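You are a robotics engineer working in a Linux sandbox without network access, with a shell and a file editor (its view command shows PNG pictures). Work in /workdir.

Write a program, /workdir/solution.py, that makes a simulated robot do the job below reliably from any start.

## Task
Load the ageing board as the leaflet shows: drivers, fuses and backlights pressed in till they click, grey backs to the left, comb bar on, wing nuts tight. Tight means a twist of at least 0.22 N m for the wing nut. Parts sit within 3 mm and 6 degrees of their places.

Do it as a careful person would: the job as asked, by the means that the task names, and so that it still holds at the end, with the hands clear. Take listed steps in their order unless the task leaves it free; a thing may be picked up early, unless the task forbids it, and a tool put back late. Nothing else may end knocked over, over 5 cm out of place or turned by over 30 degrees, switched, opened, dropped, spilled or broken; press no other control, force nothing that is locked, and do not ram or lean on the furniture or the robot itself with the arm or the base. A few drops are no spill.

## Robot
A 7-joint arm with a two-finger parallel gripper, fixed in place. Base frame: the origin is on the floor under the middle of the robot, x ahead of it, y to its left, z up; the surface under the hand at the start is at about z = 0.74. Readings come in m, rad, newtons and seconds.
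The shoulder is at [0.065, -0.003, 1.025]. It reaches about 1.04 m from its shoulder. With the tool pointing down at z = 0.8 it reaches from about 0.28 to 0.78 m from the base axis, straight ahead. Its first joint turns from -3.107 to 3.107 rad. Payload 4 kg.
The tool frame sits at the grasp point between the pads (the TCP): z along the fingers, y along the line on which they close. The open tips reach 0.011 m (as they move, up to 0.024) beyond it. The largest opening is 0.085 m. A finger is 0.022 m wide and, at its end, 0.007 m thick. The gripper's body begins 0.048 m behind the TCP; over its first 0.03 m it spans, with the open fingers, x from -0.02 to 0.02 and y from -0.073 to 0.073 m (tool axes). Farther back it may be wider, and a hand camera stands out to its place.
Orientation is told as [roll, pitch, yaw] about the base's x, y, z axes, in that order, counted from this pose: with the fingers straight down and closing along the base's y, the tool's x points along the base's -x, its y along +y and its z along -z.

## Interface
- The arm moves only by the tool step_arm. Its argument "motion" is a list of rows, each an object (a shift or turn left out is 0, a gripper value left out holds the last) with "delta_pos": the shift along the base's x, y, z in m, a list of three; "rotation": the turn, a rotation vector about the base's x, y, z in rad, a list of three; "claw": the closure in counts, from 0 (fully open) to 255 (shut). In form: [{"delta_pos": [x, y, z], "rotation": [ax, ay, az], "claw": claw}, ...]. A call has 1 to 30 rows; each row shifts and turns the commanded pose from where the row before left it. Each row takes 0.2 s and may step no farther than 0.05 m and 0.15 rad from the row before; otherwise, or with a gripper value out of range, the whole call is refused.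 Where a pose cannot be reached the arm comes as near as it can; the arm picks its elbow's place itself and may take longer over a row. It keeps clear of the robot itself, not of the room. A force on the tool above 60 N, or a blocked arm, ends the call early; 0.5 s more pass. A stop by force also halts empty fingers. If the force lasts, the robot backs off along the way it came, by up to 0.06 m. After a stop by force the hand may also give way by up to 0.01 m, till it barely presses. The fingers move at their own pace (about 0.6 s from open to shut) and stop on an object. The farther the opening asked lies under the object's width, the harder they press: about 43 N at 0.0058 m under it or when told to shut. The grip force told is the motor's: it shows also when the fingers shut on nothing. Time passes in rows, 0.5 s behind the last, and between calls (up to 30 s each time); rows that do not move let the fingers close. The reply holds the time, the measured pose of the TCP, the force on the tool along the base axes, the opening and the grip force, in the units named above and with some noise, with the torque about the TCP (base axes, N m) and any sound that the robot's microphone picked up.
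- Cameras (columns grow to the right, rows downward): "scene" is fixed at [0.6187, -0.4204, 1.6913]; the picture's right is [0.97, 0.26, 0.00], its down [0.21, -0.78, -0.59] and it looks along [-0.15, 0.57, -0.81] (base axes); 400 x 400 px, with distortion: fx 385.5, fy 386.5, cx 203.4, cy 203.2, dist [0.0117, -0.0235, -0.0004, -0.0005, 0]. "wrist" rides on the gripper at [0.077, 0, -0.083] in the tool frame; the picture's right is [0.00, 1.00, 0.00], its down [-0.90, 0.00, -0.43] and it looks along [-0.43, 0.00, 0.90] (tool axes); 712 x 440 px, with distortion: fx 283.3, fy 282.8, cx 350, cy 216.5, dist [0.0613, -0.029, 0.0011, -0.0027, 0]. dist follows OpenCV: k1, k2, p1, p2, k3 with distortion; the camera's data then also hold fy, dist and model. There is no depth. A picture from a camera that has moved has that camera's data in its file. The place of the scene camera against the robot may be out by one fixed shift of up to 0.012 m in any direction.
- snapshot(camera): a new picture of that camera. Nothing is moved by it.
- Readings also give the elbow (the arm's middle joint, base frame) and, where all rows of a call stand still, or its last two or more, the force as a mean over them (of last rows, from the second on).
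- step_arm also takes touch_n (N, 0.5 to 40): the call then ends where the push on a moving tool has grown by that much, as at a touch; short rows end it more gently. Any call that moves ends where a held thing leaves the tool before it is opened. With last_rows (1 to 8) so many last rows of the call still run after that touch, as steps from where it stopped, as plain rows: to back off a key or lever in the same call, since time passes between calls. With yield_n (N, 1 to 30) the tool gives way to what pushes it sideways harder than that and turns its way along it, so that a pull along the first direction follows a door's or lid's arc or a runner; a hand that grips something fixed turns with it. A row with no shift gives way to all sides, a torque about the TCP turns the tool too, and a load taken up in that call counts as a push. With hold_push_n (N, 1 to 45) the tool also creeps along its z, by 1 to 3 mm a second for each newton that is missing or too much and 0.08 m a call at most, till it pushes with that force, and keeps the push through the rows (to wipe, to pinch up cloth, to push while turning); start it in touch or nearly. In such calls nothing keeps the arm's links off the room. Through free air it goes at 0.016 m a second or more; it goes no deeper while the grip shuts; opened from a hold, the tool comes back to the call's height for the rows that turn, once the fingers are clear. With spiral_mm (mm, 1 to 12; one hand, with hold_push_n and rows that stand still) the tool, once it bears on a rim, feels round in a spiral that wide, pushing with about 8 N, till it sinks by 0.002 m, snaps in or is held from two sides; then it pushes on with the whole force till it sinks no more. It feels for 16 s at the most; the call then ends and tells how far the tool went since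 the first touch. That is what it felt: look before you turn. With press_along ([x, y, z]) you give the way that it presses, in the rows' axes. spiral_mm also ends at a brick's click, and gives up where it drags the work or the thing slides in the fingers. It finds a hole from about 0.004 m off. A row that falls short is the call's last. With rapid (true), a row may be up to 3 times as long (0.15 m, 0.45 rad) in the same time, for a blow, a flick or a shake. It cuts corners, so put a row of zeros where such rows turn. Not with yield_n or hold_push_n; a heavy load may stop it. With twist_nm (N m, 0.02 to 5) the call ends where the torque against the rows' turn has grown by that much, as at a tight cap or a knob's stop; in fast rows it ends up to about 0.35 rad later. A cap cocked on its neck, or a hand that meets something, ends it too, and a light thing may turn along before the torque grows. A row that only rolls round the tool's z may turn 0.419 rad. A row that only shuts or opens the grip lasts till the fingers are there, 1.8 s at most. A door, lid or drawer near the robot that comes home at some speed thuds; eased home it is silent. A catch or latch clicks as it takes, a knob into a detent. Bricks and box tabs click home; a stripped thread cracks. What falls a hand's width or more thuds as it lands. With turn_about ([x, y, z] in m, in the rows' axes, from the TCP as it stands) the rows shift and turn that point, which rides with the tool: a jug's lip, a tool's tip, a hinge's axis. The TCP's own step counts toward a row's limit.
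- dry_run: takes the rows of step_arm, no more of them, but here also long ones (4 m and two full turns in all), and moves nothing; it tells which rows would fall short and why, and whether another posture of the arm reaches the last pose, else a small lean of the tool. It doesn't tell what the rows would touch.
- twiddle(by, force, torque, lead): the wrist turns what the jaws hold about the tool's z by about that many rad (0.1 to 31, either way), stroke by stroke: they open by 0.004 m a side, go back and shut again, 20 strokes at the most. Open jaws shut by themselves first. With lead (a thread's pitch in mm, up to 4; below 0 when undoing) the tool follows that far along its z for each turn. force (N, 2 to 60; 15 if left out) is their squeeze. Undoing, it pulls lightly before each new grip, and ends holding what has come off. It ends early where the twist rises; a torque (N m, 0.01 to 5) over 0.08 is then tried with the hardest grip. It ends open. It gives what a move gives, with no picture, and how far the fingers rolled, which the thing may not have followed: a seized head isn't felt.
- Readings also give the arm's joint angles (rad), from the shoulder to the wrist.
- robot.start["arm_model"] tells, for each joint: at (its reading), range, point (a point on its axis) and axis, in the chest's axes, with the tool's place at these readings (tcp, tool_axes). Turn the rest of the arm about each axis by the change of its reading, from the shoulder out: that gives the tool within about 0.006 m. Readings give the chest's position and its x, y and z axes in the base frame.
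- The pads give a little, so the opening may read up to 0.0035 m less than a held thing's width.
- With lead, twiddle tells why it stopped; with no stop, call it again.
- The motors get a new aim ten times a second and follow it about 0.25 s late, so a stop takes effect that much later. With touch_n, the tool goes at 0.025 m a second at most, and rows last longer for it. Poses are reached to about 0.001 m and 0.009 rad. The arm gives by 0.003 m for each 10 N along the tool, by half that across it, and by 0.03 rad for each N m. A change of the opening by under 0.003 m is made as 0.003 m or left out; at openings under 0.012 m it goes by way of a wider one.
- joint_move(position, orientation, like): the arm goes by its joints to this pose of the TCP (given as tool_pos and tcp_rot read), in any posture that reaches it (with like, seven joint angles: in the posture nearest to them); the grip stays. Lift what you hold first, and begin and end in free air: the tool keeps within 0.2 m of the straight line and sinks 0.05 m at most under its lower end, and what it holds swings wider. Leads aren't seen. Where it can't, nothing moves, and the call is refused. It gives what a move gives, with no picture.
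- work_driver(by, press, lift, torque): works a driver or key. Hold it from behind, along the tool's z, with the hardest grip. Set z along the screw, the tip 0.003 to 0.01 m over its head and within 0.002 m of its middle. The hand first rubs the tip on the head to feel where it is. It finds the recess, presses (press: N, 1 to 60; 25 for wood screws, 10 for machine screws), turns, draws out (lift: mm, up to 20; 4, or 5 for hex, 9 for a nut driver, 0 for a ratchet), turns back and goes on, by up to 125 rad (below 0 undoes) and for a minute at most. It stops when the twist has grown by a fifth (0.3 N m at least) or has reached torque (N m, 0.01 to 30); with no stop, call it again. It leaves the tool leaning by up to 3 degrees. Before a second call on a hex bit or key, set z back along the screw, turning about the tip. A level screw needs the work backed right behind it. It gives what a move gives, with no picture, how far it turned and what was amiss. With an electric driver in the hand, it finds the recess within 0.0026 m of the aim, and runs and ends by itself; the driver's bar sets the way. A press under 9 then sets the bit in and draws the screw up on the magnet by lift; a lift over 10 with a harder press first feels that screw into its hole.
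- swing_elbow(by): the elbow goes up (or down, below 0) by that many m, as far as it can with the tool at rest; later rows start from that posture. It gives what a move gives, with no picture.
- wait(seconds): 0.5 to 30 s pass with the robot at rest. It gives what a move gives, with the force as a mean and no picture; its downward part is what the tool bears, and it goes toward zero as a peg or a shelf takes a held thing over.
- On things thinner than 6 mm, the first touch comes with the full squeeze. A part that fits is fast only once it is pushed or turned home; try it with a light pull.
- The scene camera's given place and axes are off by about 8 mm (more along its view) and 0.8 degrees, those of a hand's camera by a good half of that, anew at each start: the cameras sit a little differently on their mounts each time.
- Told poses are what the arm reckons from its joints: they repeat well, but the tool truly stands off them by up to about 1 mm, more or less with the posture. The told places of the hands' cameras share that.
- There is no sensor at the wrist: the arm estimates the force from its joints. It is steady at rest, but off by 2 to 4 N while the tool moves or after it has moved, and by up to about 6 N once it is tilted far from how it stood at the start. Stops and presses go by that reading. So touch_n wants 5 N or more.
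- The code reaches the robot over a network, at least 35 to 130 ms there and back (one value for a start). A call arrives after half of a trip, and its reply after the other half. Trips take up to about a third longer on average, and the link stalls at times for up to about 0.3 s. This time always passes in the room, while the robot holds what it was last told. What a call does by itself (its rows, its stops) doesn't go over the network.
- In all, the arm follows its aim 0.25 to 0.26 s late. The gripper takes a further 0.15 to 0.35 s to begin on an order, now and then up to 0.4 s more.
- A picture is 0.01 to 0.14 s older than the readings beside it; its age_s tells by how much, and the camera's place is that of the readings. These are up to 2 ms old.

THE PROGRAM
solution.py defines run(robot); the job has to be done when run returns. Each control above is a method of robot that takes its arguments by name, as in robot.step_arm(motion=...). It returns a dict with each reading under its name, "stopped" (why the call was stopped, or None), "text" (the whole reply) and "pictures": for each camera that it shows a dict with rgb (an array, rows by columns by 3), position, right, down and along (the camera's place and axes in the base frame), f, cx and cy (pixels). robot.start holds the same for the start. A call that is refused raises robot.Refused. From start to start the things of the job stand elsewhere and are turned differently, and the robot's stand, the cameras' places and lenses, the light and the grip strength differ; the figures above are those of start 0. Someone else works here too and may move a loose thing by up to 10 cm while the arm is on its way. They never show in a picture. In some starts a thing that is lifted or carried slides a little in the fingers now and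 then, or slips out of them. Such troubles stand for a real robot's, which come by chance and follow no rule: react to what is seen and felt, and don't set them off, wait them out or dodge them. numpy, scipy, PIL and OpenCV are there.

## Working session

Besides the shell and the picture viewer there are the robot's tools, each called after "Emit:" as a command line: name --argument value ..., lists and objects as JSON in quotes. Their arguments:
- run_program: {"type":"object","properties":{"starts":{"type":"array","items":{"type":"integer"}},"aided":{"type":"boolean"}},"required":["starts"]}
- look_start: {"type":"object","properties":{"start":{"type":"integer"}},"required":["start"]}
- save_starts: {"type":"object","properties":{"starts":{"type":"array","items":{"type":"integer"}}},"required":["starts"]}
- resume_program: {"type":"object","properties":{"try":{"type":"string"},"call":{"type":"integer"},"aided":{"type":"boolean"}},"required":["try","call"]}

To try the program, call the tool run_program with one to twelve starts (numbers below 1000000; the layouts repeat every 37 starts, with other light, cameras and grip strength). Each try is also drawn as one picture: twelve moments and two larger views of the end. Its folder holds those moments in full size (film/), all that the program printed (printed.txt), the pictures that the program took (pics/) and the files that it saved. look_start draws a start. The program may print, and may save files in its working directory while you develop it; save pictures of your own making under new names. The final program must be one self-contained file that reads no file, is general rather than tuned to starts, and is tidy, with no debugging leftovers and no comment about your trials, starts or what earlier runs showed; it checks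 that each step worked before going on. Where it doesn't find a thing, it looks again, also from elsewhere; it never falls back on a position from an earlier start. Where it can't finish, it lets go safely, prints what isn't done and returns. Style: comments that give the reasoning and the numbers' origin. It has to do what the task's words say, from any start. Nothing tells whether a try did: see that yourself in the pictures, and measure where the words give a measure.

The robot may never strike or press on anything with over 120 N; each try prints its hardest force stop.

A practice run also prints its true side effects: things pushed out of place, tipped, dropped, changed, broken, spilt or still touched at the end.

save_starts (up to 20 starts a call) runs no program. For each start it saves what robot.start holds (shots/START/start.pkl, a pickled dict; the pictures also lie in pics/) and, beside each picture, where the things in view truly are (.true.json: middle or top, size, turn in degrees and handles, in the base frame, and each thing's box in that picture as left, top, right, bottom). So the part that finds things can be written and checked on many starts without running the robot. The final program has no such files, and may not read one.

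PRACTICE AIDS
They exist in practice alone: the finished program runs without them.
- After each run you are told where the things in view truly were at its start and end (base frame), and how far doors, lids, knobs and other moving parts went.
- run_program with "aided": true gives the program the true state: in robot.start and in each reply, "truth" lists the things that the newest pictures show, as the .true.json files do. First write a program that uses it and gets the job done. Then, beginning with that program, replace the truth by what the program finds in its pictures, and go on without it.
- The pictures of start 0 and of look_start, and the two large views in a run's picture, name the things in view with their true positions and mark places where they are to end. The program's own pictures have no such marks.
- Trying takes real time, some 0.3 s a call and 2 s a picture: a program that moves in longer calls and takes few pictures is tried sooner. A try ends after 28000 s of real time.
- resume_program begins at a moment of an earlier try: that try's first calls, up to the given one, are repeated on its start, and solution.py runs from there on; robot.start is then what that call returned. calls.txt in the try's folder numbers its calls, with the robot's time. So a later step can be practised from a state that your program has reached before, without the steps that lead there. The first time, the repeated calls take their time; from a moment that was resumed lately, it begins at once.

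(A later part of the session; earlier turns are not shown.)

```bash
cd /workdir && cat src/60_plan.py
```

```text
# ---------------------------------------------------------------- ways and grasps

HOVER = 0.035       # the hand takes its last picture this far over a grasp


class Mover:
    """Takes the hand, and what it holds, from pose to pose without touching anything."""

    def __init__(self, arm, bench):
        self.arm, self.bench = arm, bench

    def possible(self, pose, hand, obstacles, strain=0.6):
        """Whether the arm reaches the pose without much strain, and it and `hand` are clear there."""
        kinematics = self.arm.kinematics
        return (kinematics.strain(pose.p, pose.R) < strain
                and not (hand.at(pose) + kinematics.forearm(pose)).meets(obstacles))

    def accessible(self, pose, hand, obstacles):
        """Whether the pose is possible, and the arm is also long enough to come down to it over the tallest part."""
        return self.possible(pose, hand, obstacles) and self.possible(pose.raised(0.1), hand, obstacles, 1.5)

    def ways(self, start, goal, hand, floor, strain=2.5):
        """Sweeps from over the start to over the goal that go no higher than they must, nor lower than
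        `floor` over the table. They keep 12 mm from all that is known, and from a layer of 22 mm on the
        table, where someone may have put something. Nothing overhangs, so higher is always clear too."""
        obstacles = (self.bench.obstacles(margin=0) + self.bench.layer(22)).grown(12 * MM)
        start, goal = (p.raised(max(0, self.bench.table + floor - p.p[2])) for p in (start, goal))
        for bulge in (0, -0.08, 0.08, -0.16, 0.16):
            poses = sweep(start, goal, bulge)
            lifts = [bisect.bisect(range(40), False, key=lambda cm: not hand.at(p.raised(cm / 100)).meets(obstacles))
                     if hand.at(p).meets(obstacles) else 0 for p in poses]
            # The arm lags by over a row and cuts corners, so it rises three poses early and sinks as late.
            poses = [p.raised(cm / 100) for p, cm in zip(poses, maximum_filter1d(lifts, 7))]
            if not strain or all(self.possible(p, hand, obstacles, strain) for p in poses[::-2]):
                yield poses

    def best_way(self, start, goal, hand, load, **options):
        """The first way there is, or, with a part in the hand, the one on which a fall does least harm:
        the further it falls the further it bounces, in among the fixtures or over the table's edge."""
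        def harm(way):
            points = np.array([pose(load.p[0]) for pose in way])
            fall, among = points[:, 2] - self.bench.table, self.bench.height_under(points) > self.bench.table
            return (fall + 0.1 * among + 10 * np.maximum(0.04 + 0.6 * fall - self.bench.inland(points), 0)).sum()

        for floor in (0, 0.15, 0.3):
            ways = self.ways(start, goal, hand, floor, **options)
            if way := min(ways, key=harm, default=None) if len(load.p) else next(ways, None):
                return way
        return None

    def unwind(self):
        """Goes by the joints into an easy posture, high over everything. With the hand leaning
        50 degrees out there the wrist is nearly straight, so it can flip back without a wide swing."""
        arm, out = self.arm, level(self.arm.aim.p)
        with contextlib.suppress(Trouble):      # a twisted arm may not get all the way
            arm.move(arm.aim.raised(max(0, self.bench.table + 0.35 - arm.aim.p[2])))
        pose = Pose(0.7 * out + UP * (self.bench.table + 0.42), hand_axes(out, 50 * DEG))
        arm.joint_move(pose, arm.joints)
        arm.joint_move(pose, arm.kinematics.angles(pose.p, pose.R))

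    def go(self, goal, opening=None, load=Boxes.around()):
        arm = self.arm
        arm.raise_elbow()
        if arm.twisted:
            self.unwind()
        hand = hand_boxes(arm.width) + hand_boxes(opening or arm.width) + load
        # If there is no direct way, the hand goes by way of an easy pose half way round. On the way
        # there the strain only gets less.
        out = level(level(arm.aim.p) + level(goal.p))
        easy = Pose(0.5 * out + UP * (self.bench.table + 0.12), hand_axes(out))
        ways = [self.best_way(arm.aim, goal, hand, load)]
        if ways[0] is None:
            ways = [self.best_way(arm.aim, easy, hand, load, strain=None), self.best_way(easy, goal, hand, load)]
        if None in ways:
            raise Trouble("there is no clear way for the hand")
        for way in ways:
            if way[0].p[2] > arm.aim.p[2] + MM:
                arm.move(way[0])
            for leg in np.array_split(np.arange(1, len(way)), (len(way) + 10) // 12):
                arm.move(*(way[k] for k in leg), opening=opening)
                arm.raise_elbow()
        if arm.aim.p[2] > goal.p[2] + 2 * MM:
            arm.move(goal, step=0.03)

    def rise(self):
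        """Draws the fingers up from where they are, by more than the deepest holder's 25 mm."""
        self.arm.move(backed(self.arm.aim, HOVER), step=0.013)

    def tip_poses(self, place, part=None):
        """The poses, the easiest first, with the shut finger tips on a place (a pose) of the part."""
        obstacles = self.bench.obstacles(part)
        for lean, yaws in ((0, (0, 90, 180, 270)), *((lean, range(15, 360, 30)) for lean in (0, 25, -25, 45))):
            tools = [tips_at(hand_axes(heading(bearing(place.y) + yaw * DEG), lean * DEG), place.p) for yaw in yaws]
            for tool in sorted(tools, key=lambda t: self.arm.kinematics.strain(t.p, t.R)):
                if self.accessible(tool.raised(2 * MM), hand_boxes(MM), obstacles):
                    yield tool

    def lower_tips(self, tool, scope):
        """Lowers the shut finger tips from `scope` above the pose to `scope` below it. Returns how far
        above it they met something."""
        self.go(tool.raised(scope + 0.01), MM)
        return self.arm.lower(tool.p[2] - scope, 7) - scope

    def touch(self, place, scope, part=None):
        for tool in self.tip_poses(place, part):
            return self.lower_tips(tool, scope)
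        raise Trouble("there is no room for the finger tips")


# hand: the tool's pose in the part's frame. axis: the part's direction that closing turns square to
# the pads. opening: of the fingers before and after the grip. depth: how far inside its rim the
# worse pad bears on the part.
Grasp = namedtuple("Grasp", "cost hand axis width opening depth")
SHAKY = 20                              # the cost of a grasp that fails as often as not
LEANS = np.arange(-40, 66, 5) * DEG     # with more the camera (below 0) or the wrist would touch the table
SHIFTS = [(aside, up) for aside in (0, -4, 4, -8, 8, -12, 12) for up in (0, 2.5, 5)] + [(0, 8), (-6, 8), (6, 8)]


def closing_lines(kind, pose, axis):
    """The lines to close along for a grip, each with the part's direction that ends up on it, and
    how far the part is askew then. A slight tilt is ignored. A part with thin edges that has
    rolled over onto one of them is also taken with level fingers, and friction holds it askew."""
    for own in np.unique(np.round([s * twin.R @ axis for twin in kind.twins for s in (1, -1)], 6) + 0.0, axis=0):
        y = pose.R @ own
        if abs(y[2]) < np.sin(50 * DEG):
            yield y if abs(y[2]) > 0.08 else level(y), own, 0
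        if axis is EX and kind in (NUT, CARD) and 0.08 < abs(y[2]) < 0.5:
            yield level(y), level(y) @ pose.R, y[2]


def pad_depth(kind, faces, hand, width):
    """How far inside its rim the worse pad bears on its face of the part. It is 0 if that is
    under 1.5 mm, where a pad rides over the edge, or if more of the hand touches the part."""
    seen, boxes = hand.inv(), hand_boxes(width)
    depth = min(np.minimum(11 * MM - np.abs(x), tip_reach(width) - z).max(initial=0)
                for x, _, z in (seen(face).T for face in faces))
    part = kind.boxes.at(seen)
    bad = depth < 1.5 * MM or boxes[FINGERS].grown(-0.7 * MM * EY).meets(part) or boxes[BEHIND].meets(part.grown(2 * MM))
    return 0 if bad else depth


def grasps_of(kind, pose, floor, grips, shifts):
    """The grasps of a part that lies in this pose on a top at the height `floor`: each grip at
    each lean, and shifted aside and upwards by each pair of `shifts` (mm)."""
    for rank, (axis, thickness, point, bite) in enumerate(grips):
        centre = pose(point)
        bite = min(bite, centre[2] - floor - 0.6 * MM)
        for y, square, skew in closing_lines(kind, pose, axis):
            width = np.ptp(kind.corners @ square) if skew else thickness
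            faces = [kind.shell[np.abs((kind.shell - point) @ square - side * width) < 0.7 * MM] for side in (0.5, -0.5)]
            for lean in LEANS:
                R = hand_axes(np.cross(y, -UP), lean)
                R = turn(turn_onto(R[:, 1], y)) @ R
                # A leaning pad (22 mm wide) holds with its lower corner, which goes `bite` deep.
                sin = abs(np.sin(lean))
                x = max(0, 11 * MM - bite * sin) * min(1, 2 * sin)
                reach = (bite - (11 * MM - x) * sin) / np.cos(lean)
                tool = pose_with(R, [-np.sign(lean) * x, 0, tip_reach(width) - reach], centre)
                ways = np.array([level(np.cross(y, UP)), rising(tool)]) * MM
                for aside, up in shifts:
                    hand = pose.inv() @ tool.shifted([aside, up] @ ways)
                    depth = pad_depth(kind, faces, hand, width)
                    if depth:
                        cost = 0.8 * min(rank, 2) + 4 * skew ** 2 + (3.5 * MM / depth) ** 2 + 0.08 * (abs(aside) + up)
                        # A nut on its side rolls on its hub, and a wing dives under a pad that is not well past it.
                        cost += SHAKY * (kind is NUT and abs(pose.z[2]) < 0.35 and depth < (3.1 if skew else 4.5) * MM)
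                        yield Grasp(cost, hand, square, width, max(width + 5.5 * MM, 14 * MM), depth)


@functools.cache
def resting_grasps(kind, way):
    return list(grasps_of(kind, kind.resting(kind.lies[way], np.zeros(3)), 0, kind.grips, SHIFTS[:15]))


class Planner:
    """Finds how to take a part and where to put it, so that it gets to its slot in the end.

    The fingers close along a level line, and the hand leans about that line. A part that lies
    on its side is taken with a lean one way and stood up with a lean the other way. If that
    cannot be done in one go, the part is first put on a free spot or in an empty holder.
    """

    REGRASP = 1.5       # the cost of one more grasp; a hand that leans by 70 degrees costs as much
    DETOUR = 2          # the cost of carrying the part a metre further

    def __init__(self, mover, part, home, without=()):
        self.mover, self.bench, self.part, self.kind, self.home = mover, mover.bench, part, part.kind, home
        self.obstacles = self.bench.obstacles(part, *without)

    def spots(self):
        return self.bench.free_spots(self.part, self.home.p)

    def works(self, grasp, pose):
        """Whether the hand can be in this grasp of the part at this pose, and can rise from there."""
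        tool, hand = pose @ grasp.hand, hand_boxes(grasp.opening) + hand_boxes(grasp.width)
        return (self.mover.possible(tool, hand, self.obstacles)
                and not hand.at(backed(tool, 0.015)).meets(self.obstacles)
                and self.mover.possible(backed(tool, 0.035).raised(0.065), hand, self.obstacles, 1.5))

    def efforts(self, grasps, poses):
        """For each pose of the part and each grasp a quick figure that is least with the fingers down
        and the arm at ease; infinite if it is out of the question."""
        axes, points = np.array([g.hand.R for g in grasps]), np.array([g.hand.p for g in grasps])
        corners = np.array([g.hand(hand_boxes(g.opening)[LOWEST].corners().reshape(-1, 3)) for g in grasps])
        efforts = np.full((len(poses), len(grasps)), np.inf)
        for row, pose in zip(efforts, poses):
            x, y, z = (pose.R[2] @ axes).T
            lean = np.arctan2(x, -z)
            k = np.flatnonzero((np.abs(y) < 0.77) & (np.abs(lean - LEANS.mean()) < 58 * DEG))
            k = k[(corners[k] @ pose.R[2]).min(1) + pose.p[2] > self.bench.table]
            if len(k):
                strain = self.mover.arm.kinematics.strain(pose(points[k]), pose.R @ axes[k])
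                row[k] = np.where(strain < 0.6, lean[k] ** 2 + 8 * y[k] ** 2 + 2 * strain, np.inf)
        return efforts

    def stages(self):
        """Where the part can be put in between: the pose it then rests in, the number of that way
        of lying, and the poses to let it go in, each with a cost."""
        kind = self.kind
        for spot, (way, rest) in itertools.product(self.spots, enumerate(kind.rests)):
            upright = rest[2, 2] > 0.99
            if kind is NUT and abs(rest[2, 2]) < 0.1:       # on its side it would roll
                continue
            # A nut tips over only at 44 degrees, so it falls onto its foot from 28.
            tilts = {0: 0} if kind is not NUT else {0: 0, 15: 0.2, 28: 0.6} if upright else {0: 1}
            tilts.update({-tilt: cost for tilt, cost in tilts.items()})
            for yaw in range(0, 360 // len(kind.twins) if upright else 360, 30):
                R = turn(UP * (bearing(spot) + yaw * DEG)) @ rest
                # Where the finger tips stand out under the part, it may fall the last 3 mm.
                yield kind.resting(R, spot), way, [(kind.resting(R @ turn(EX * tilt * DEG), spot + 3 * MM * UP), cost)
                                                   for tilt, cost in tilts.items()]
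        for pose in self.bench.empty_holders(self.part):
            yield pose, len(kind.lies) - 1, [(pose, 0.5)]

    def search(self, own, stages):
        """The cheapest way home by the stages: its cost, its first grasp and the pose that this leads to.
        The costs are the quick figures; only the grasps of the way that looks best are tested in full."""
        kind, home = self.kind, len(stages) + 1
        sets = [own] + [resting_grasps(kind, way) for way in range(len(kind.lies) * bool(stages))]
        grasps, owner = sum(sets, []), np.repeat(np.arange(len(sets)), [len(s) for s in sets])
        starts = [self.part.pose] + [rest for rest, _, _ in stages]
        take = self.efforts(grasps, starts) + [g.cost for g in grasps]
        take[owner != np.array([[0]] + [[way + 1] for _, way, _ in stages])] = np.inf
        # Each end is a pose to take the part to, the number of the start that follows, and a cost.
        ends = [(self.home @ twin, home, 0) for twin in kind.twins]
        ends += [(pose @ twin, k + 1, cost + self.REGRASP) for k, (_, _, releases) in enumerate(stages)
                 for pose, cost in releases for twin in kind.twins]
        # As a last resort a part that is propped up goes to a free spot as it is, and lies down there.
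        if stages and not self.bench.laid_flat(kind, starts[0]) and not self.part.seated:
            ends += [(kind.resting(turn(UP * yaw * DEG) @ starts[0].R, spot).raised(4 * MM), home, 15)
                     for spot in self.spots for yaw in range(0, 360, 60)]
        poses, following, costs = zip(*ends)
        detours = [span(pose.p - starts[0].p) + span(pose.p - self.home.p) - span(starts[0].p - self.home.p)
                   for pose in poses]
        leave = self.efforts(grasps, poses) + (costs + self.DETOUR * np.array(detours))[:, None]
        # A part that is held less than 5 mm deep turns between the pads when it is pressed in.
        leave[:len(kind.twins)] += [np.inf if -g.hand.z[2] < np.cos(kind.slant) else 6 * (kind.clicks and g.depth < 5 * MM)
                                    for g in grasps]
        works = functools.cache(lambda g, pose: self.works(grasps[g], pose))
        while True:
            value = np.append(np.full(home, np.inf), 0)
            for _ in range(4 if stages else 1):
                onward = leave + value[list(following), None]
                value[:home] = (take + onward.min(0)).min(1)
            if value[0] == np.inf:
                return np.inf, None, None
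            start, steps = 0, []
            while start != home and len(steps) < 4:
                best = (take[start] + onward.min(0)).argmin()
                end = onward[:, best].argmin()
                # Each grasp between these two poses that is found wanting is struck out.
                for g in np.argsort(take[start] + leave[end]):
                    if np.isinf(take[start, g] + leave[end, g]):
                        break
                    if not works(g, starts[start]):
                        take[start, g] = np.inf
                    elif not works(g, poses[end]):
                        leave[end, g] = np.inf
                    else:
                        break
                steps.append(np.isfinite(take[start, best] + leave[end, best]) and (grasps[best], poses[end]))
                start = following[end]
            if all(steps):
                return value[0], *steps[0]

    def plan(self, chance):
        """The next grasp and the pose to take the part to, or None. The search widens till it finds
        a cheap way. `chance` (0 or more) shuffles the grasps' order by that much, so that a grasp
        that has failed is not tried for ever."""
        kind, pose, floor = self.kind, self.part.pose, self.bench.under(self.part.middle)[2]
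        for grips, shifts, staged, cheap in ((kind.grips, SHIFTS[:2], False, 2.5), (kind.grips, SHIFTS, True, 9),
                                             (kind.grips + kind.spare_grips, SHIFTS, True, np.inf)):
            own = [grasp._replace(cost=grasp.cost + chance * np.random.random())
                   for grasp in grasps_of(kind, pose, floor, grips, shifts) if self.works(grasp, pose)]
            cost, grasp, end = self.search(own, list(self.stages()) if staged else []) if own else (np.inf,) * 3
            if cost < cheap:
                wide = grasp._replace(opening=max(grasp.opening, grasp.width + 10 * MM))
                return wide if self.works(wide, pose) and self.works(wide, end) else grasp, end
        return None

    def blocker(self):
        """A tube that stands in the way of every plan, or None. Far out the hand has to lean, and
        cannot get at a part behind the tubes."""
        tubes = [p for p in self.bench.parts if p.kind is TUBE and p is not self.part and p.pose and not p.fitted]
        tubes.sort(key=lambda tube: span(tube.middle - self.part.middle))
        for some in [[tube] for tube in tubes] + [tubes] * (len(tubes) > 1):
            if Planner(self.mover, self.part, self.home, some).plan(0):
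                return some[0]
        return None

    # Where a part cannot be gripped, it is pushed with the shut finger tips. Such a push is given as the
    # tool's pose at its start and a shift.

    def openness(self, point):
        """The share of the directions in which the fingers could close on the part at the point."""
        width = min(2 * self.kind.radius, 0.04) + 6 * MM
        hand, near = hand_boxes(width), self.obstacles.near(point, 0.3)

        def clear(yaw, lean):
            tips = point + UP * (1.5 * MM + 11 * MM * np.sin(lean))
            return self.mover.possible(pose_with(hand_axes(heading(yaw), lean), UP * tip_reach(width), tips), hand, near)

        return np.mean([any(clear((yaw + back) * DEG, lean * DEG) for lean in (0, 25, 45) for back in (0, 180))
                        for yaw in range(0, 180, 20)])

    def escapes(self):
        """Level shifts, the best first, that take the part to where the hand has more room, or at least
        towards the open table; but not back to where it has been pushed from."""
        kind, bench, middle = self.kind, self.bench, self.part.middle
        solid = (bench.known(self.part) + bench.tops()).near(middle, kind.radius + 0.15).grown(-1.5 * MM)
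        points, shifts = self.part.pose(kind.shell[::12]), {}
        for way in map(heading, np.arange(0, 360, 15) * DEG):
            # It slides till more of it runs into something; a little further, that may turn it aside.
            free = next((d for d in np.arange(0, 0.12, 3 * MM)
                         if solid.holds(points + d * way).sum() > solid.holds(points).sum() + 2), 0.12)
            for distance in {min(free + 0.01, limit) for limit in (0.02, 0.04, 0.07, 0.12)}:
                end = bench.under(middle + min(distance, free) * way)
                if free > 4 * MM and bench.inland(points + distance * way).min() > min(bench.inland(points).min(), 0.05):
                    shifts[self.openness(end) - 2 * min((span(end - spot) for spot in self.spots), default=0)
                           - 0.3 * self.part.pushes_near(end) + 0.05 * np.random.random()] = distance * way
        return [shifts[worth] for worth in sorted(shifts, reverse=True)]

    def pushers(self, way, point):
        """Tool axes, the most upright first, for a push along `way` from near the point. A flat side of
        the tips faces the part. The hand may lean any way, but over the part by 50 degrees at most, or it would jam it."""
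        tilts = [0 * UP] + [heading(side * DEG) * lean * DEG for lean in range(12, 61, 12) for side in range(0, 360, 15)]
        axes = [turn(tilt) @ hand_axes(heading(bearing(way) + yaw * DEG)) for tilt in tilts for yaw in (0, 90, 180, 270)]
        tools = [tips_at(R, point) for R in axes if R[:, 2] @ way > np.tan(50 * DEG) * R[2, 2]]
        strains = self.mover.arm.kinematics.strain(np.array([t.p for t in tools]), np.array([t.R for t in tools]))
        near = self.obstacles.near(point, 0.4)
        return [t.R for t, strain in zip(tools, strains) if strain < 0.6 and not hand_boxes(MM).at(t).meets(near)]

    def shove(self):
        """A level push that takes the part clear, or None. One through its middle turns it least."""
        kind, pose, middle, hand = self.kind, self.part.pose, self.part.middle, hand_boxes(MM)
        if self.part.seated or kind is TUBE and pose.tilt < 15 * DEG:
            return None
        body, corners = kind.boxes.at(pose).grown(2 * MM), pose(kind.corners)
        heights = [z for z in corners[:, 2].min() + mm(1, 5, 12, 26) if z < corners[:, 2].max() - 1.5 * MM]
        tries = [(k + 6 * abs(aside), shift, aside) for k, shift in enumerate(self.escapes()) for aside in (0, 1, -1)]
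        for _, shift, aside in sorted(tries, key=lambda t: t[0]) if heights else ():
            way = unit(shift)
            tips = middle * [1, 1, 0] + 0.4 * aside * kind.radius * np.cross(UP, way)
            behind = tips + way * (((corners - middle) @ way).min() - 8 * MM) + UP * (heights[-1] + 2 * MM)
            for R, z in itertools.product(self.pushers(way, behind)[:40], heights):
                tool = tips_at(R, tips + UP * z)
                back = bisect.bisect(range(250), False, key=lambda n: not hand.at(tool.shifted(-n * MM * way)).meets(body))
                tool = tool.shifted(-back * MM * way)
                if back and all(self.mover.accessible(tool.shifted(some).raised(2 * MM), hand, self.obstacles)
                                for some in np.linspace(0, shift, 10)):
                    return tool, shift
        return None
```

```bash
cd /workdir && cat src/70_eyes.py
```

```text
# ---------------------------------------------------------------- looking

class Eyes:
    """Takes pictures with the hand camera, and finds and measures things in them."""

    # Sight lines in the tool frame that pass the open fingers: one for a single picture, and three
    # that are 35 to 45 degrees apart for measuring in depth.
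    AHEAD = [unit([-0.2, 0, 1])]
    TRIPLE = [unit([-0.1, 0.45, 1]), unit([-0.6, 0, 1]), unit([-0.1, -0.45, 1])]
    # Points to look at (board frame) that cover the table as far as the arm reaches.
    SURVEY = [(-0.3, -0.12), (-0.5, 0), (-0.25, 0.1), (0, 0.1), (0, -0.12), (0.22, -0.12), (0.22, 0.12),
              (0.42, 0.12), (0.42, -0.12)]

    def __init__(self, mover):
        self.mover, self.arm, self.bench = mover, mover.arm, mover.bench
        self.mount, self.gain = Pose(), np.ones(3)

    def shoot(self):
        """A picture, balanced by the table top: exposure and colour cast change between pictures."""
        picture = self.arm.robot.snapshot(camera="wrist")["pictures"]["wrist"]
        colours = np.asarray(picture["rgb"], float)[::3, ::3, :3].reshape(-1, 3)
        r, g, b = (colours * self.gain).T
        teal = (g > 1.5 * r) & (b > 0.72 * g) & (b < 1.1 * g) & (g > 25)
        if teal.mean() > 0.04:
            self.gain = TABLE_COLOUR / np.median(colours[teal], axis=0)
        return View(picture, hand_boxes(self.arm.width)[IN_VIEW].at(self.arm.pose), self.gain, self.mount)

    def viewpoints(self, point, lines, heights, sides=(0, 40, -40, 80, -80, 120, -120),
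                   leans=(15, 25, 35, 45, 5, -10), part=None):
        """Poses, all turned alike, from which the camera sees the point along each of the lines.
        Poses with something else in the way are taken only if there are no others."""
        obstacles, hand = self.bench.obstacles(margin=0).grown(12 * MM), hand_boxes(FULL_OPEN)
        screens = self.bench.known(part).grown(6 * MM) if self.bench.leaflet else Boxes.around()
        screens = screens[screens.p[:, 2] + screens.extent()[:, 2] > point[2] + 0.04].planes()
        for hidden, height, side, lean in itertools.product((0, 1, 3), heights, sides, leans):
            R = hand_axes(heading(bearing(point) + side * DEG), lean * DEG)
            eyes = [point + sight * height / sight[2] for sight in lines @ R.T]
            poses = [pose_with(R, CAMERA, eye) for eye in eyes]
            if (sum(blocked(eye, point[None], screens)[0] for eye in eyes) <= hidden
                    and all(self.mover.possible(pose, hand, obstacles) for pose in poses)):
                return poses
        return []

    def look(self, point, lines, heights, **options):
        views = []
        for pose in self.viewpoints(point, lines, heights, **options):
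            with contextlib.suppress(Trouble):      # the other pictures may do
                self.mover.go(pose, FULL_OPEN)
                views.append(self.shoot())
        return views

    def scan(self, height, shift=(0, 0)):
        """Pictures from all over the table."""
        return [view for x, y in self.SURVEY for view in
                self.look(self.bench.board([x + shift[0], y + shift[1], -0.02]), self.AHEAD, [height, 0.42])]

    def map_table(self, views):
        self.bench.map_specks(views, flat_pose(self.bench.board.p, bearing(self.bench.board.x)), 0.7, 0.4)

    def feel_board(self):
        """Pictures can hardly tell a lower board from a camera that sits lower on the hand, so the
        board's height is taken from a light touch on a bare part of it."""
        bench = self.bench
        rise = self.mover.touch(bench.board @ flat_pose(mm(0, -15, 0)), 6 * MM)
        self.mover.rise()
        if abs(rise) < 5 * MM:
            bench.board = bench.board.raised(rise)
        return abs(rise) < 5 * MM

    def survey(self):
        """Finds the fixtures, calibrates the camera on the board, and maps the loose things."""
        arm, bench = self.arm, self.bench
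        arm.move(arm.aim.raised(max(0, bench.table + 0.4 - arm.aim.p[2])), opening=FULL_OPEN)
        high, = self.viewpoints(np.array([0.55, 0.1, bench.table]), self.AHEAD, [0.55])
        arm.joint_move(high, arm.kinematics.angles(high.p, high.R))
        views = [self.shoot()]
        others = [(0.5, -0.3), (0.35, 0.45), (0.6, 0.2)]
        while not bench.find_board(views[-1:]):
            if not others:
                raise Trouble("the board was not found")
            views += self.look(np.array([*others.pop(), bench.table]), self.AHEAD, [0.5])
        views += self.scan(0.42)
        if not bench.find_surroundings(views):
            bench.leaflet = None
            views += self.scan(0.48, (-0.1, 0.05))
            if not bench.find_surroundings(views):
                raise Trouble("the parts' holders were not found")
        bench.take_stock(views)
        # The camera's seat shows only between views in which the hand is turned very differently.
        for side, leans in ((-90, (45, 35, 25)), (-90, (-10, 0)), (0, (20,)), (90, (-10, 0)), (90, (45, 35, 25))):
            sides = [(bearing(bench.board.y) - bearing(bench.board.p)) / DEG + side]
            views += self.look(bench.board.p, self.AHEAD, [0.22, 0.26, 0.3], sides=sides, leans=leans)
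        self.mount = bench.calibrate(views, 5)
        bench.take_stock(views)
        if self.feel_board():
            self.mount = bench.calibrate(views, 0.02)
        bench.find_rim(views)
        bench.fit_surroundings(views, (8, 5, 3, 2))
        bench.take_stock(views)
        self.map_table(views)

    # Loose parts.

    def match(self, views, images, part, guesses, heap=()):
        """Fits the part's model from each guess, and narrows the guesses down. Returns the best pose
        and its score: the share of its outline that lies on edges, less what the evidence in
        `images` speaks against it, and less a little for specks of the heap that it leaves unexplained."""
        kind, screens = part.kind, self.bench.known(part)
        screens = screens.near(guesses[0].p, 0.2)

        def judged(guess, shift, swing, reaches, wary=False):
            pose, score = fit_pose(views, kind.model, guess, shift, swing, reaches, kind.middle,
                                   screens=screens, spacing=max(3, 60 * kind.radius), wary=wary)
            score -= 0.2 * np.mean([not view.sees(view.pixels(pose([kind.middle])))[0] for view in views])
            # The true pose has a support of 0 (a nut, with its hole) to 1; edges of other things give -0.3 or less.
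            score -= np.interp(self.bench.support(views, images, part, pose), (-0.5, -0.1, 0.5), (0.5, 0.1, 0))
            if len(heap):
                score -= 0.5 * (1 - kind.boxes.at(pose).grown(5 * MM).holds(heap + 7 * MM * UP).mean())
            return score, pose

        for keep, *freedom in ((10, (5, 5, 2), (4, 4, 8), (9, 5)), (3, (2, 2, 2), (6, 6, 5), (5, 4, 3)),
                               (1, (1, 1, 1), (3, 3, 3), (3, 2))):
            fits = sorted((judged(guess, *freedom) for guess in guesses), key=lambda f: -f[0])[:keep]
            guesses = [pose for _, pose in fits]
        score, pose = fits[0]
        if kind is TUBE and pose.tilt > 20 * DEG:       # it is round, so its x may as well be level
            pose = pose.turned(turn_onto(pose.x, level(np.cross(UP, pose.z))), pose.p)
        if kind.clicks:
            # Only the blade tells which way round the part is. Where that is hidden, a part that has
            # not gone far enough to tumble is as it was before.
            stayed = part.likely and span(pose(kind.middle) - part.likely(kind.middle)) < (0.1 if kind is CARD else 0.01)
            _, pose = max((judged(pose @ flip, (0.3, 0.3, 0.3), (0.5, 0.5, 0.5), (3, 2), True) for flip in kind.flips),
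                          key=lambda f: f[0] + (0.01 * (f[1].R * part.likely.R).sum() if stayed else 0))
        # That a part lies flat tells its height and tilt better than the pictures do.
        if flat := self.bench.laid_flat(kind, pose):
            flat_score, flat = judged(flat, (1.5, 1.5, 0.05), (0.05, 0.05, 2), (4, 3, 2))
            if flat_score > score - 0.1:
                return max(score, flat_score), flat
        return score, pose

    def sightings(self, views, part, point):
        """What the views may show at the point, as (score, pose, part); the quickest tests come first."""
        bench, size = self.bench, part.kind.radius + 0.1
        images = functools.cache(lambda some: [bench.evidence(view, some) for view in views])
        bench.map_specks(views, flat_pose(point), size, size)
        if part.likely and span(part.likely(part.kind.middle) - point) < 0.01:
            yaws = range(0, 180, 15) if part.kind is NUT else [0]       # a nut may have turned on its stud
            yield *self.match(views, images(part), part, [part.likely @ Pose(R=turn(UP * a * DEG)) for a in yaws]), part
        # Any of the missing parts, lying flat on a heap of specks of its colour.
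        for other in {(p.kind, p.colour): p for p in [*bench.parts, part] if p.pose is None}.values():
            for heap in [h for h in bench.heaps(other) if span(h.mean(0) - point) < other.kind.radius + 0.01][:1]:
                long_way = bearing(np.linalg.eigh(np.cov(heap[:, :2].T))[1][:, 1])
                guesses = other.kind.lying(bench.under(heap.mean(0)), long_way)
                yield *self.match(views, images(other), other, guesses, heap), other
        # The part itself, further off or propped up on something.
        for spots in bench.glimpses(views, images(part), part, point)[:3]:
            guesses = bench.tumbled(views, images(part), part.kind, spots)[:100]
            flat = part.kind.lying(bench.under(guesses[0](part.kind.middle)), bearing(guesses[0].z))
            yield *self.match(views, images(part), part, flat + guesses), part

    def examine(self, part, point, side=0):
        """Looks closely at a point where the part may be, and enters whichever missing part is there.
        The right model mostly scores over 0.7 and a wrong one under 0.5; a doubtful case gets a
        second look from another side."""
        heights, views = np.array([0.17, 0.21, 0.26, 0.32]) + max(0, part.kind.radius - 0.09), []
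        for more, enough in ((0, 0.7), (70, 0.58)):
            sides = sorted(range(-120, 121, 40), key=lambda s: abs(wrap((s - side - more) * DEG)))
            views += self.look(point, self.TRIPLE, heights, sides=sides, part=part)
            best = (0, None, None)
            for score, pose, other in self.sightings(views, part, point) if views else ():
                if other.kind is not DRIVER or lamp_colour(colour_at(views, pose([DRIVER.middle]))) == other.colour:
                    best = max(best, (score, other, pose), key=lambda sighting: sighting[0])
                if best[0] > 0.8:
                    break
            score, other, pose = best
            if score > enough:
                return self.bench.enter(other, pose)
            if score < 0.35:
                break
            point = pose(other.kind.middle)

    def leads(self, part, tried):
        """Points at which the part may be, the best first: where it is likely to be, then the heaps of
        specks of its colour. A heap counts for less if it is far from there, if it has been looked at
        before, or if it is on the board, where most are glare."""
        likely, worths = part.likely(part.kind.middle) if part.likely else None, {}
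        for heap in self.bench.heaps(part):
            point = heap.mean(0) + 7 * MM * UP
            worths[np.log(min(len(heap), 2000 * part.kind.radius)) - 2 * (point[2] > self.bench.table + 0.02)
                   - (0 if likely is None else 10 * span(point - likely))
                   - 2 * sum(span(point - other) < 0.03 for other in tried)] = point
        return [likely] * bool(part.likely) + [worths[worth] for worth in sorted(worths, reverse=True)]

    def find(self, part):
        """Follows the leads to a part; then it maps the whole table again, from nearer and from other
        places, and follows them from other sides."""
        tried = []
        for height, shift, side in ((None, None, 0), (0.36, (0.03, 0.03), -70), (0.28, (-0.06, -0.03), 70),
                                    (0.28, (0.1, 0.08), -30)):
            if part.pose is None and height:
                self.map_table(self.scan(height, shift))
            first = len(tried)
            while part.pose is None and len(tried) < first + 4:
                points = [p for p in self.leads(part, tried) if all(span(p - t) > 0.015 for t in tried[first:])]
                if not points:
                    break
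                tried.append(points[0])
                self.examine(part, points[0], side)
        return part.pose is not None

    # Measuring from one picture.

    def refit(self, view, part):
        """The part's pose and the share of its outline that the view bears out. One picture tells
        little about depth and tilt, so these are held to what is known; only in its holder may a
        part lean either way on its foot."""
        pivot, axes, swing, leans = part.kind.middle, np.eye(3), (0.3, 0.3, 0.7), (0,)
        if part.kind.play and not part.measured:
            pivot, axes, swing, leans = np.zeros(3), part.pose.R, (part.kind.play / 2, 0.1, 1), (0, -1, 1)
        return max((fit_pose([view], part.kind.model, part.pose @ Pose(R=turn(EX * lean * part.kind.play * DEG)),
                             (1.5, 1.5, 0.4), swing, (8, 5, 3, 2), pivot, axes, screens=self.bench.known(part))
                    for lean in leans), key=lambda f: f[1])

    def confirm(self, part):
        """Whether a part that has just been let go is seen in its pose: from here, or on a closer look."""
        pose, part.measured = part.pose, True
        if self.refit(self.shoot(), part)[1] > 0.4:
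            return True
        part.doubt(pose)
        return self.find(part) and np.linalg.norm(part.middle - pose(part.kind.middle)) < 3 * MM

    def board_near(self, view, slot, load):
        """The board's pose as it looks from here. This takes out the arm's own error, which is up
        to 1 mm and changes with its posture."""
        bench = self.bench
        pose, share = fit_pose([view], BOARD.model, bench.board, (1, 1, 0.5), (0.05, 0.05, 0.15), (5, 3, 2),
                               slot.pose.p * [1, 1, 0], screens=load + bench.placed(), spacing=5)
        return pose if share > 0.4 else bench.board

    @staticmethod
    def edge_on(view, pose, pads, pressed):
        """Corrects the pose of a backlight that is held by its faces. It shows only as a strip, and only
        the strip's lower end tells whether it has moved. Of a clear move, up to 6 mm are put down to
        a slide, unless it has been pressed; the rest to a turn between the pads."""
        corner = pose(mm(19 * np.sign(pose.x @ (view.pose.p - pads)), 0, 8))
        outwards = unit(np.cross(pose.y, corner - view.pose.p))
        outwards *= -np.sign(outwards @ pose.z)
        steps = np.arange(-12, 15, 0.2) * MM
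        colours = view.sample(view.pixels(corner + steps[:, None] * outwards)[None], view.rgb)[0]
        drops = (colours[:-8] - colours[8:]) @ unit(colours[0])
        drops *= np.cumsum(np.cumsum(drops > 30) > 0) < 12      # the first real edge, and not one behind it
        if drops.max() < 30:
            return pose
        beyond = steps[drops.argmax() + 4]
        slid = min(beyond / -outwards[2], 6 * MM) * (beyond > MM and not pressed)
        angle = (beyond + slid * outwards[2]) / (np.cross(pose.y, corner - pads) @ outwards)
        return pose.raised(-slid).turned(pose.y * angle, pads)

    def in_hand(self, view, kind, held, first, pressed=False):
        """The held part's pose in the tool frame. It can have slid down between the pads at any time
        since it was taken with the tool at `first`. Only a press can also have pushed it up, or turned
        it between them. The greater the change, the better it has to fit the picture."""
        if kind is BAR:     # its ends are out of view, and its sides alone tell nothing new
            return held
        tool = self.arm.pose
        pads = tool([0, 0, tip_reach(self.arm.width) - 5 * MM])
        sight = unit(pads - view.pose.p)

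        def fitted(slid=0, up=UP, turned=0):
            # Beside the dark pads an edge can seem 1 px off, which in depth would make 5 mm. So the fit
            # hardly moves the part along the line of sight, and near misses count as hits.
            guess = (tool @ held).shifted(-slid * MM * up).turned(tool.y * turned * DEG, pads)
            axes = np.column_stack([np.cross(tool.y, sight), tool.y, sight])
            pose, share = fit_pose([view], kind.model, guess, (0.8, 0.3, 0.3), (0.4, 2 if turned else 0.8, 0.3),
                                   (4, 3, 3), guess.inv()(pads), axes, tolerance=1.8)
            share -= (0.04 + 0.1 * (up @ sight) ** 16 + 0.01 * abs(slid)) * (slid != 0)
            return share - (0.15 + 0.005 * abs(turned)) * (turned != 0), pose

        if kind is CARD and abs(held.y[1]) > 0.9 and max(held.z[2], tool.z[2]) < -0.96:
            return tool.inv() @ self.edge_on(view, fitted()[1], pads, pressed)
        ups = [rising(tool), tool.R @ first.R.T @ rising(first)]
        ups = [*ups, unit(sum(ups))] if ups[0] @ ups[1] < 0.9 else ups[:1]
        slides = [(0, UP)] + list(itertools.product((3, 6, 9), ups)) + [(-3, ups[0]), (-6, ups[0])] * pressed
        fits = [fitted(*slide, turned) for slide in slides for turned in ((0, -7, 7, -14, 14) if pressed else (0,))]
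        pose = max([(0.3, tool @ held)] + fits, key=lambda f: f[0])[1]
        if kind is CARD:        # in the hand nothing hides its tab, which tells which way round it is
            shares = [fit_pose([view], kind.model, pose @ flip, (0.1,) * 3, (0.1,) * 3, (2,), wary=True)[1]
                      for flip in kind.flips]
            if max(shares) > max(shares[0] + 0.06, 0.7):
                pose = pose @ kind.flips[np.argmax(shares)]
        return tool.inv() @ pose
```

```bash
cd /workdir && awk 'length>120{print FILENAME":"FNR": "$0}' src/*.py; ls v | head -50
```

```text
src/60_plan.py:140:     bad = depth < 1.5 * MM or boxes[FINGERS].grown(-0.7 * MM * EY).meets(part) or boxes[BEHIND].meets(part.grown(2 * MM))
src/60_plan.py:152:             faces = [kind.shell[np.abs((kind.shell - point) @ square - side * width) < 0.7 * MM] for side in (0.5, -0.5)]
src/60_plan.py:260:         leave[:len(kind.twins)] += [np.inf if -g.hand.z[2] < np.cos(kind.slant) else 6 * (kind.clicks and g.depth < 5 * MM)
src/60_plan.py:324:             return self.mover.possible(pose_with(hand_axes(heading(yaw), lean), UP * tip_reach(width), tips), hand, near)
src/60_plan.py:341:                 if free > 4 * MM and bench.inland(points + distance * way).min() > min(bench.inland(points).min(), 0.05):
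src/60_plan.py:348:         the tips faces the part. The hand may lean any way, but over the part by 50 degrees at most, or it would jam it."""
src/60_plan.py:349:         tilts = [0 * UP] + [heading(side * DEG) * lean * DEG for lean in range(12, 61, 12) for side in range(0, 360, 15)]
src/60_plan.py:350:         axes = [turn(tilt) @ hand_axes(heading(bearing(way) + yaw * DEG)) for tilt in tilts for yaw in (0, 90, 180, 270)]
src/60_plan.py:370:                 back = bisect.bisect(range(250), False, key=lambda n: not hand.at(tool.shifted(-n * MM * way)).meets(body))
src/70_eyes.py:133:             stayed = part.likely and span(pose(kind.middle) - part.likely(kind.middle)) < (0.1 if kind is CARD else 0.01)
src/80_job.py:209:             wiggle = [self.arm.aim.nudged([*mm(1.5 * np.sin(t), 1.5 * np.sin(1.5 * t), 0), 0, 0, 0.012 * np.sin(2.5 * t)])
src/80_job.py:309:         inside = span(off) < 3 * MM and part.pose.tilt < 6 * DEG and off[2] < (slot.depth if part.kind is NUT else 3 * MM)
a.png
b.png
c.png
d.png
```

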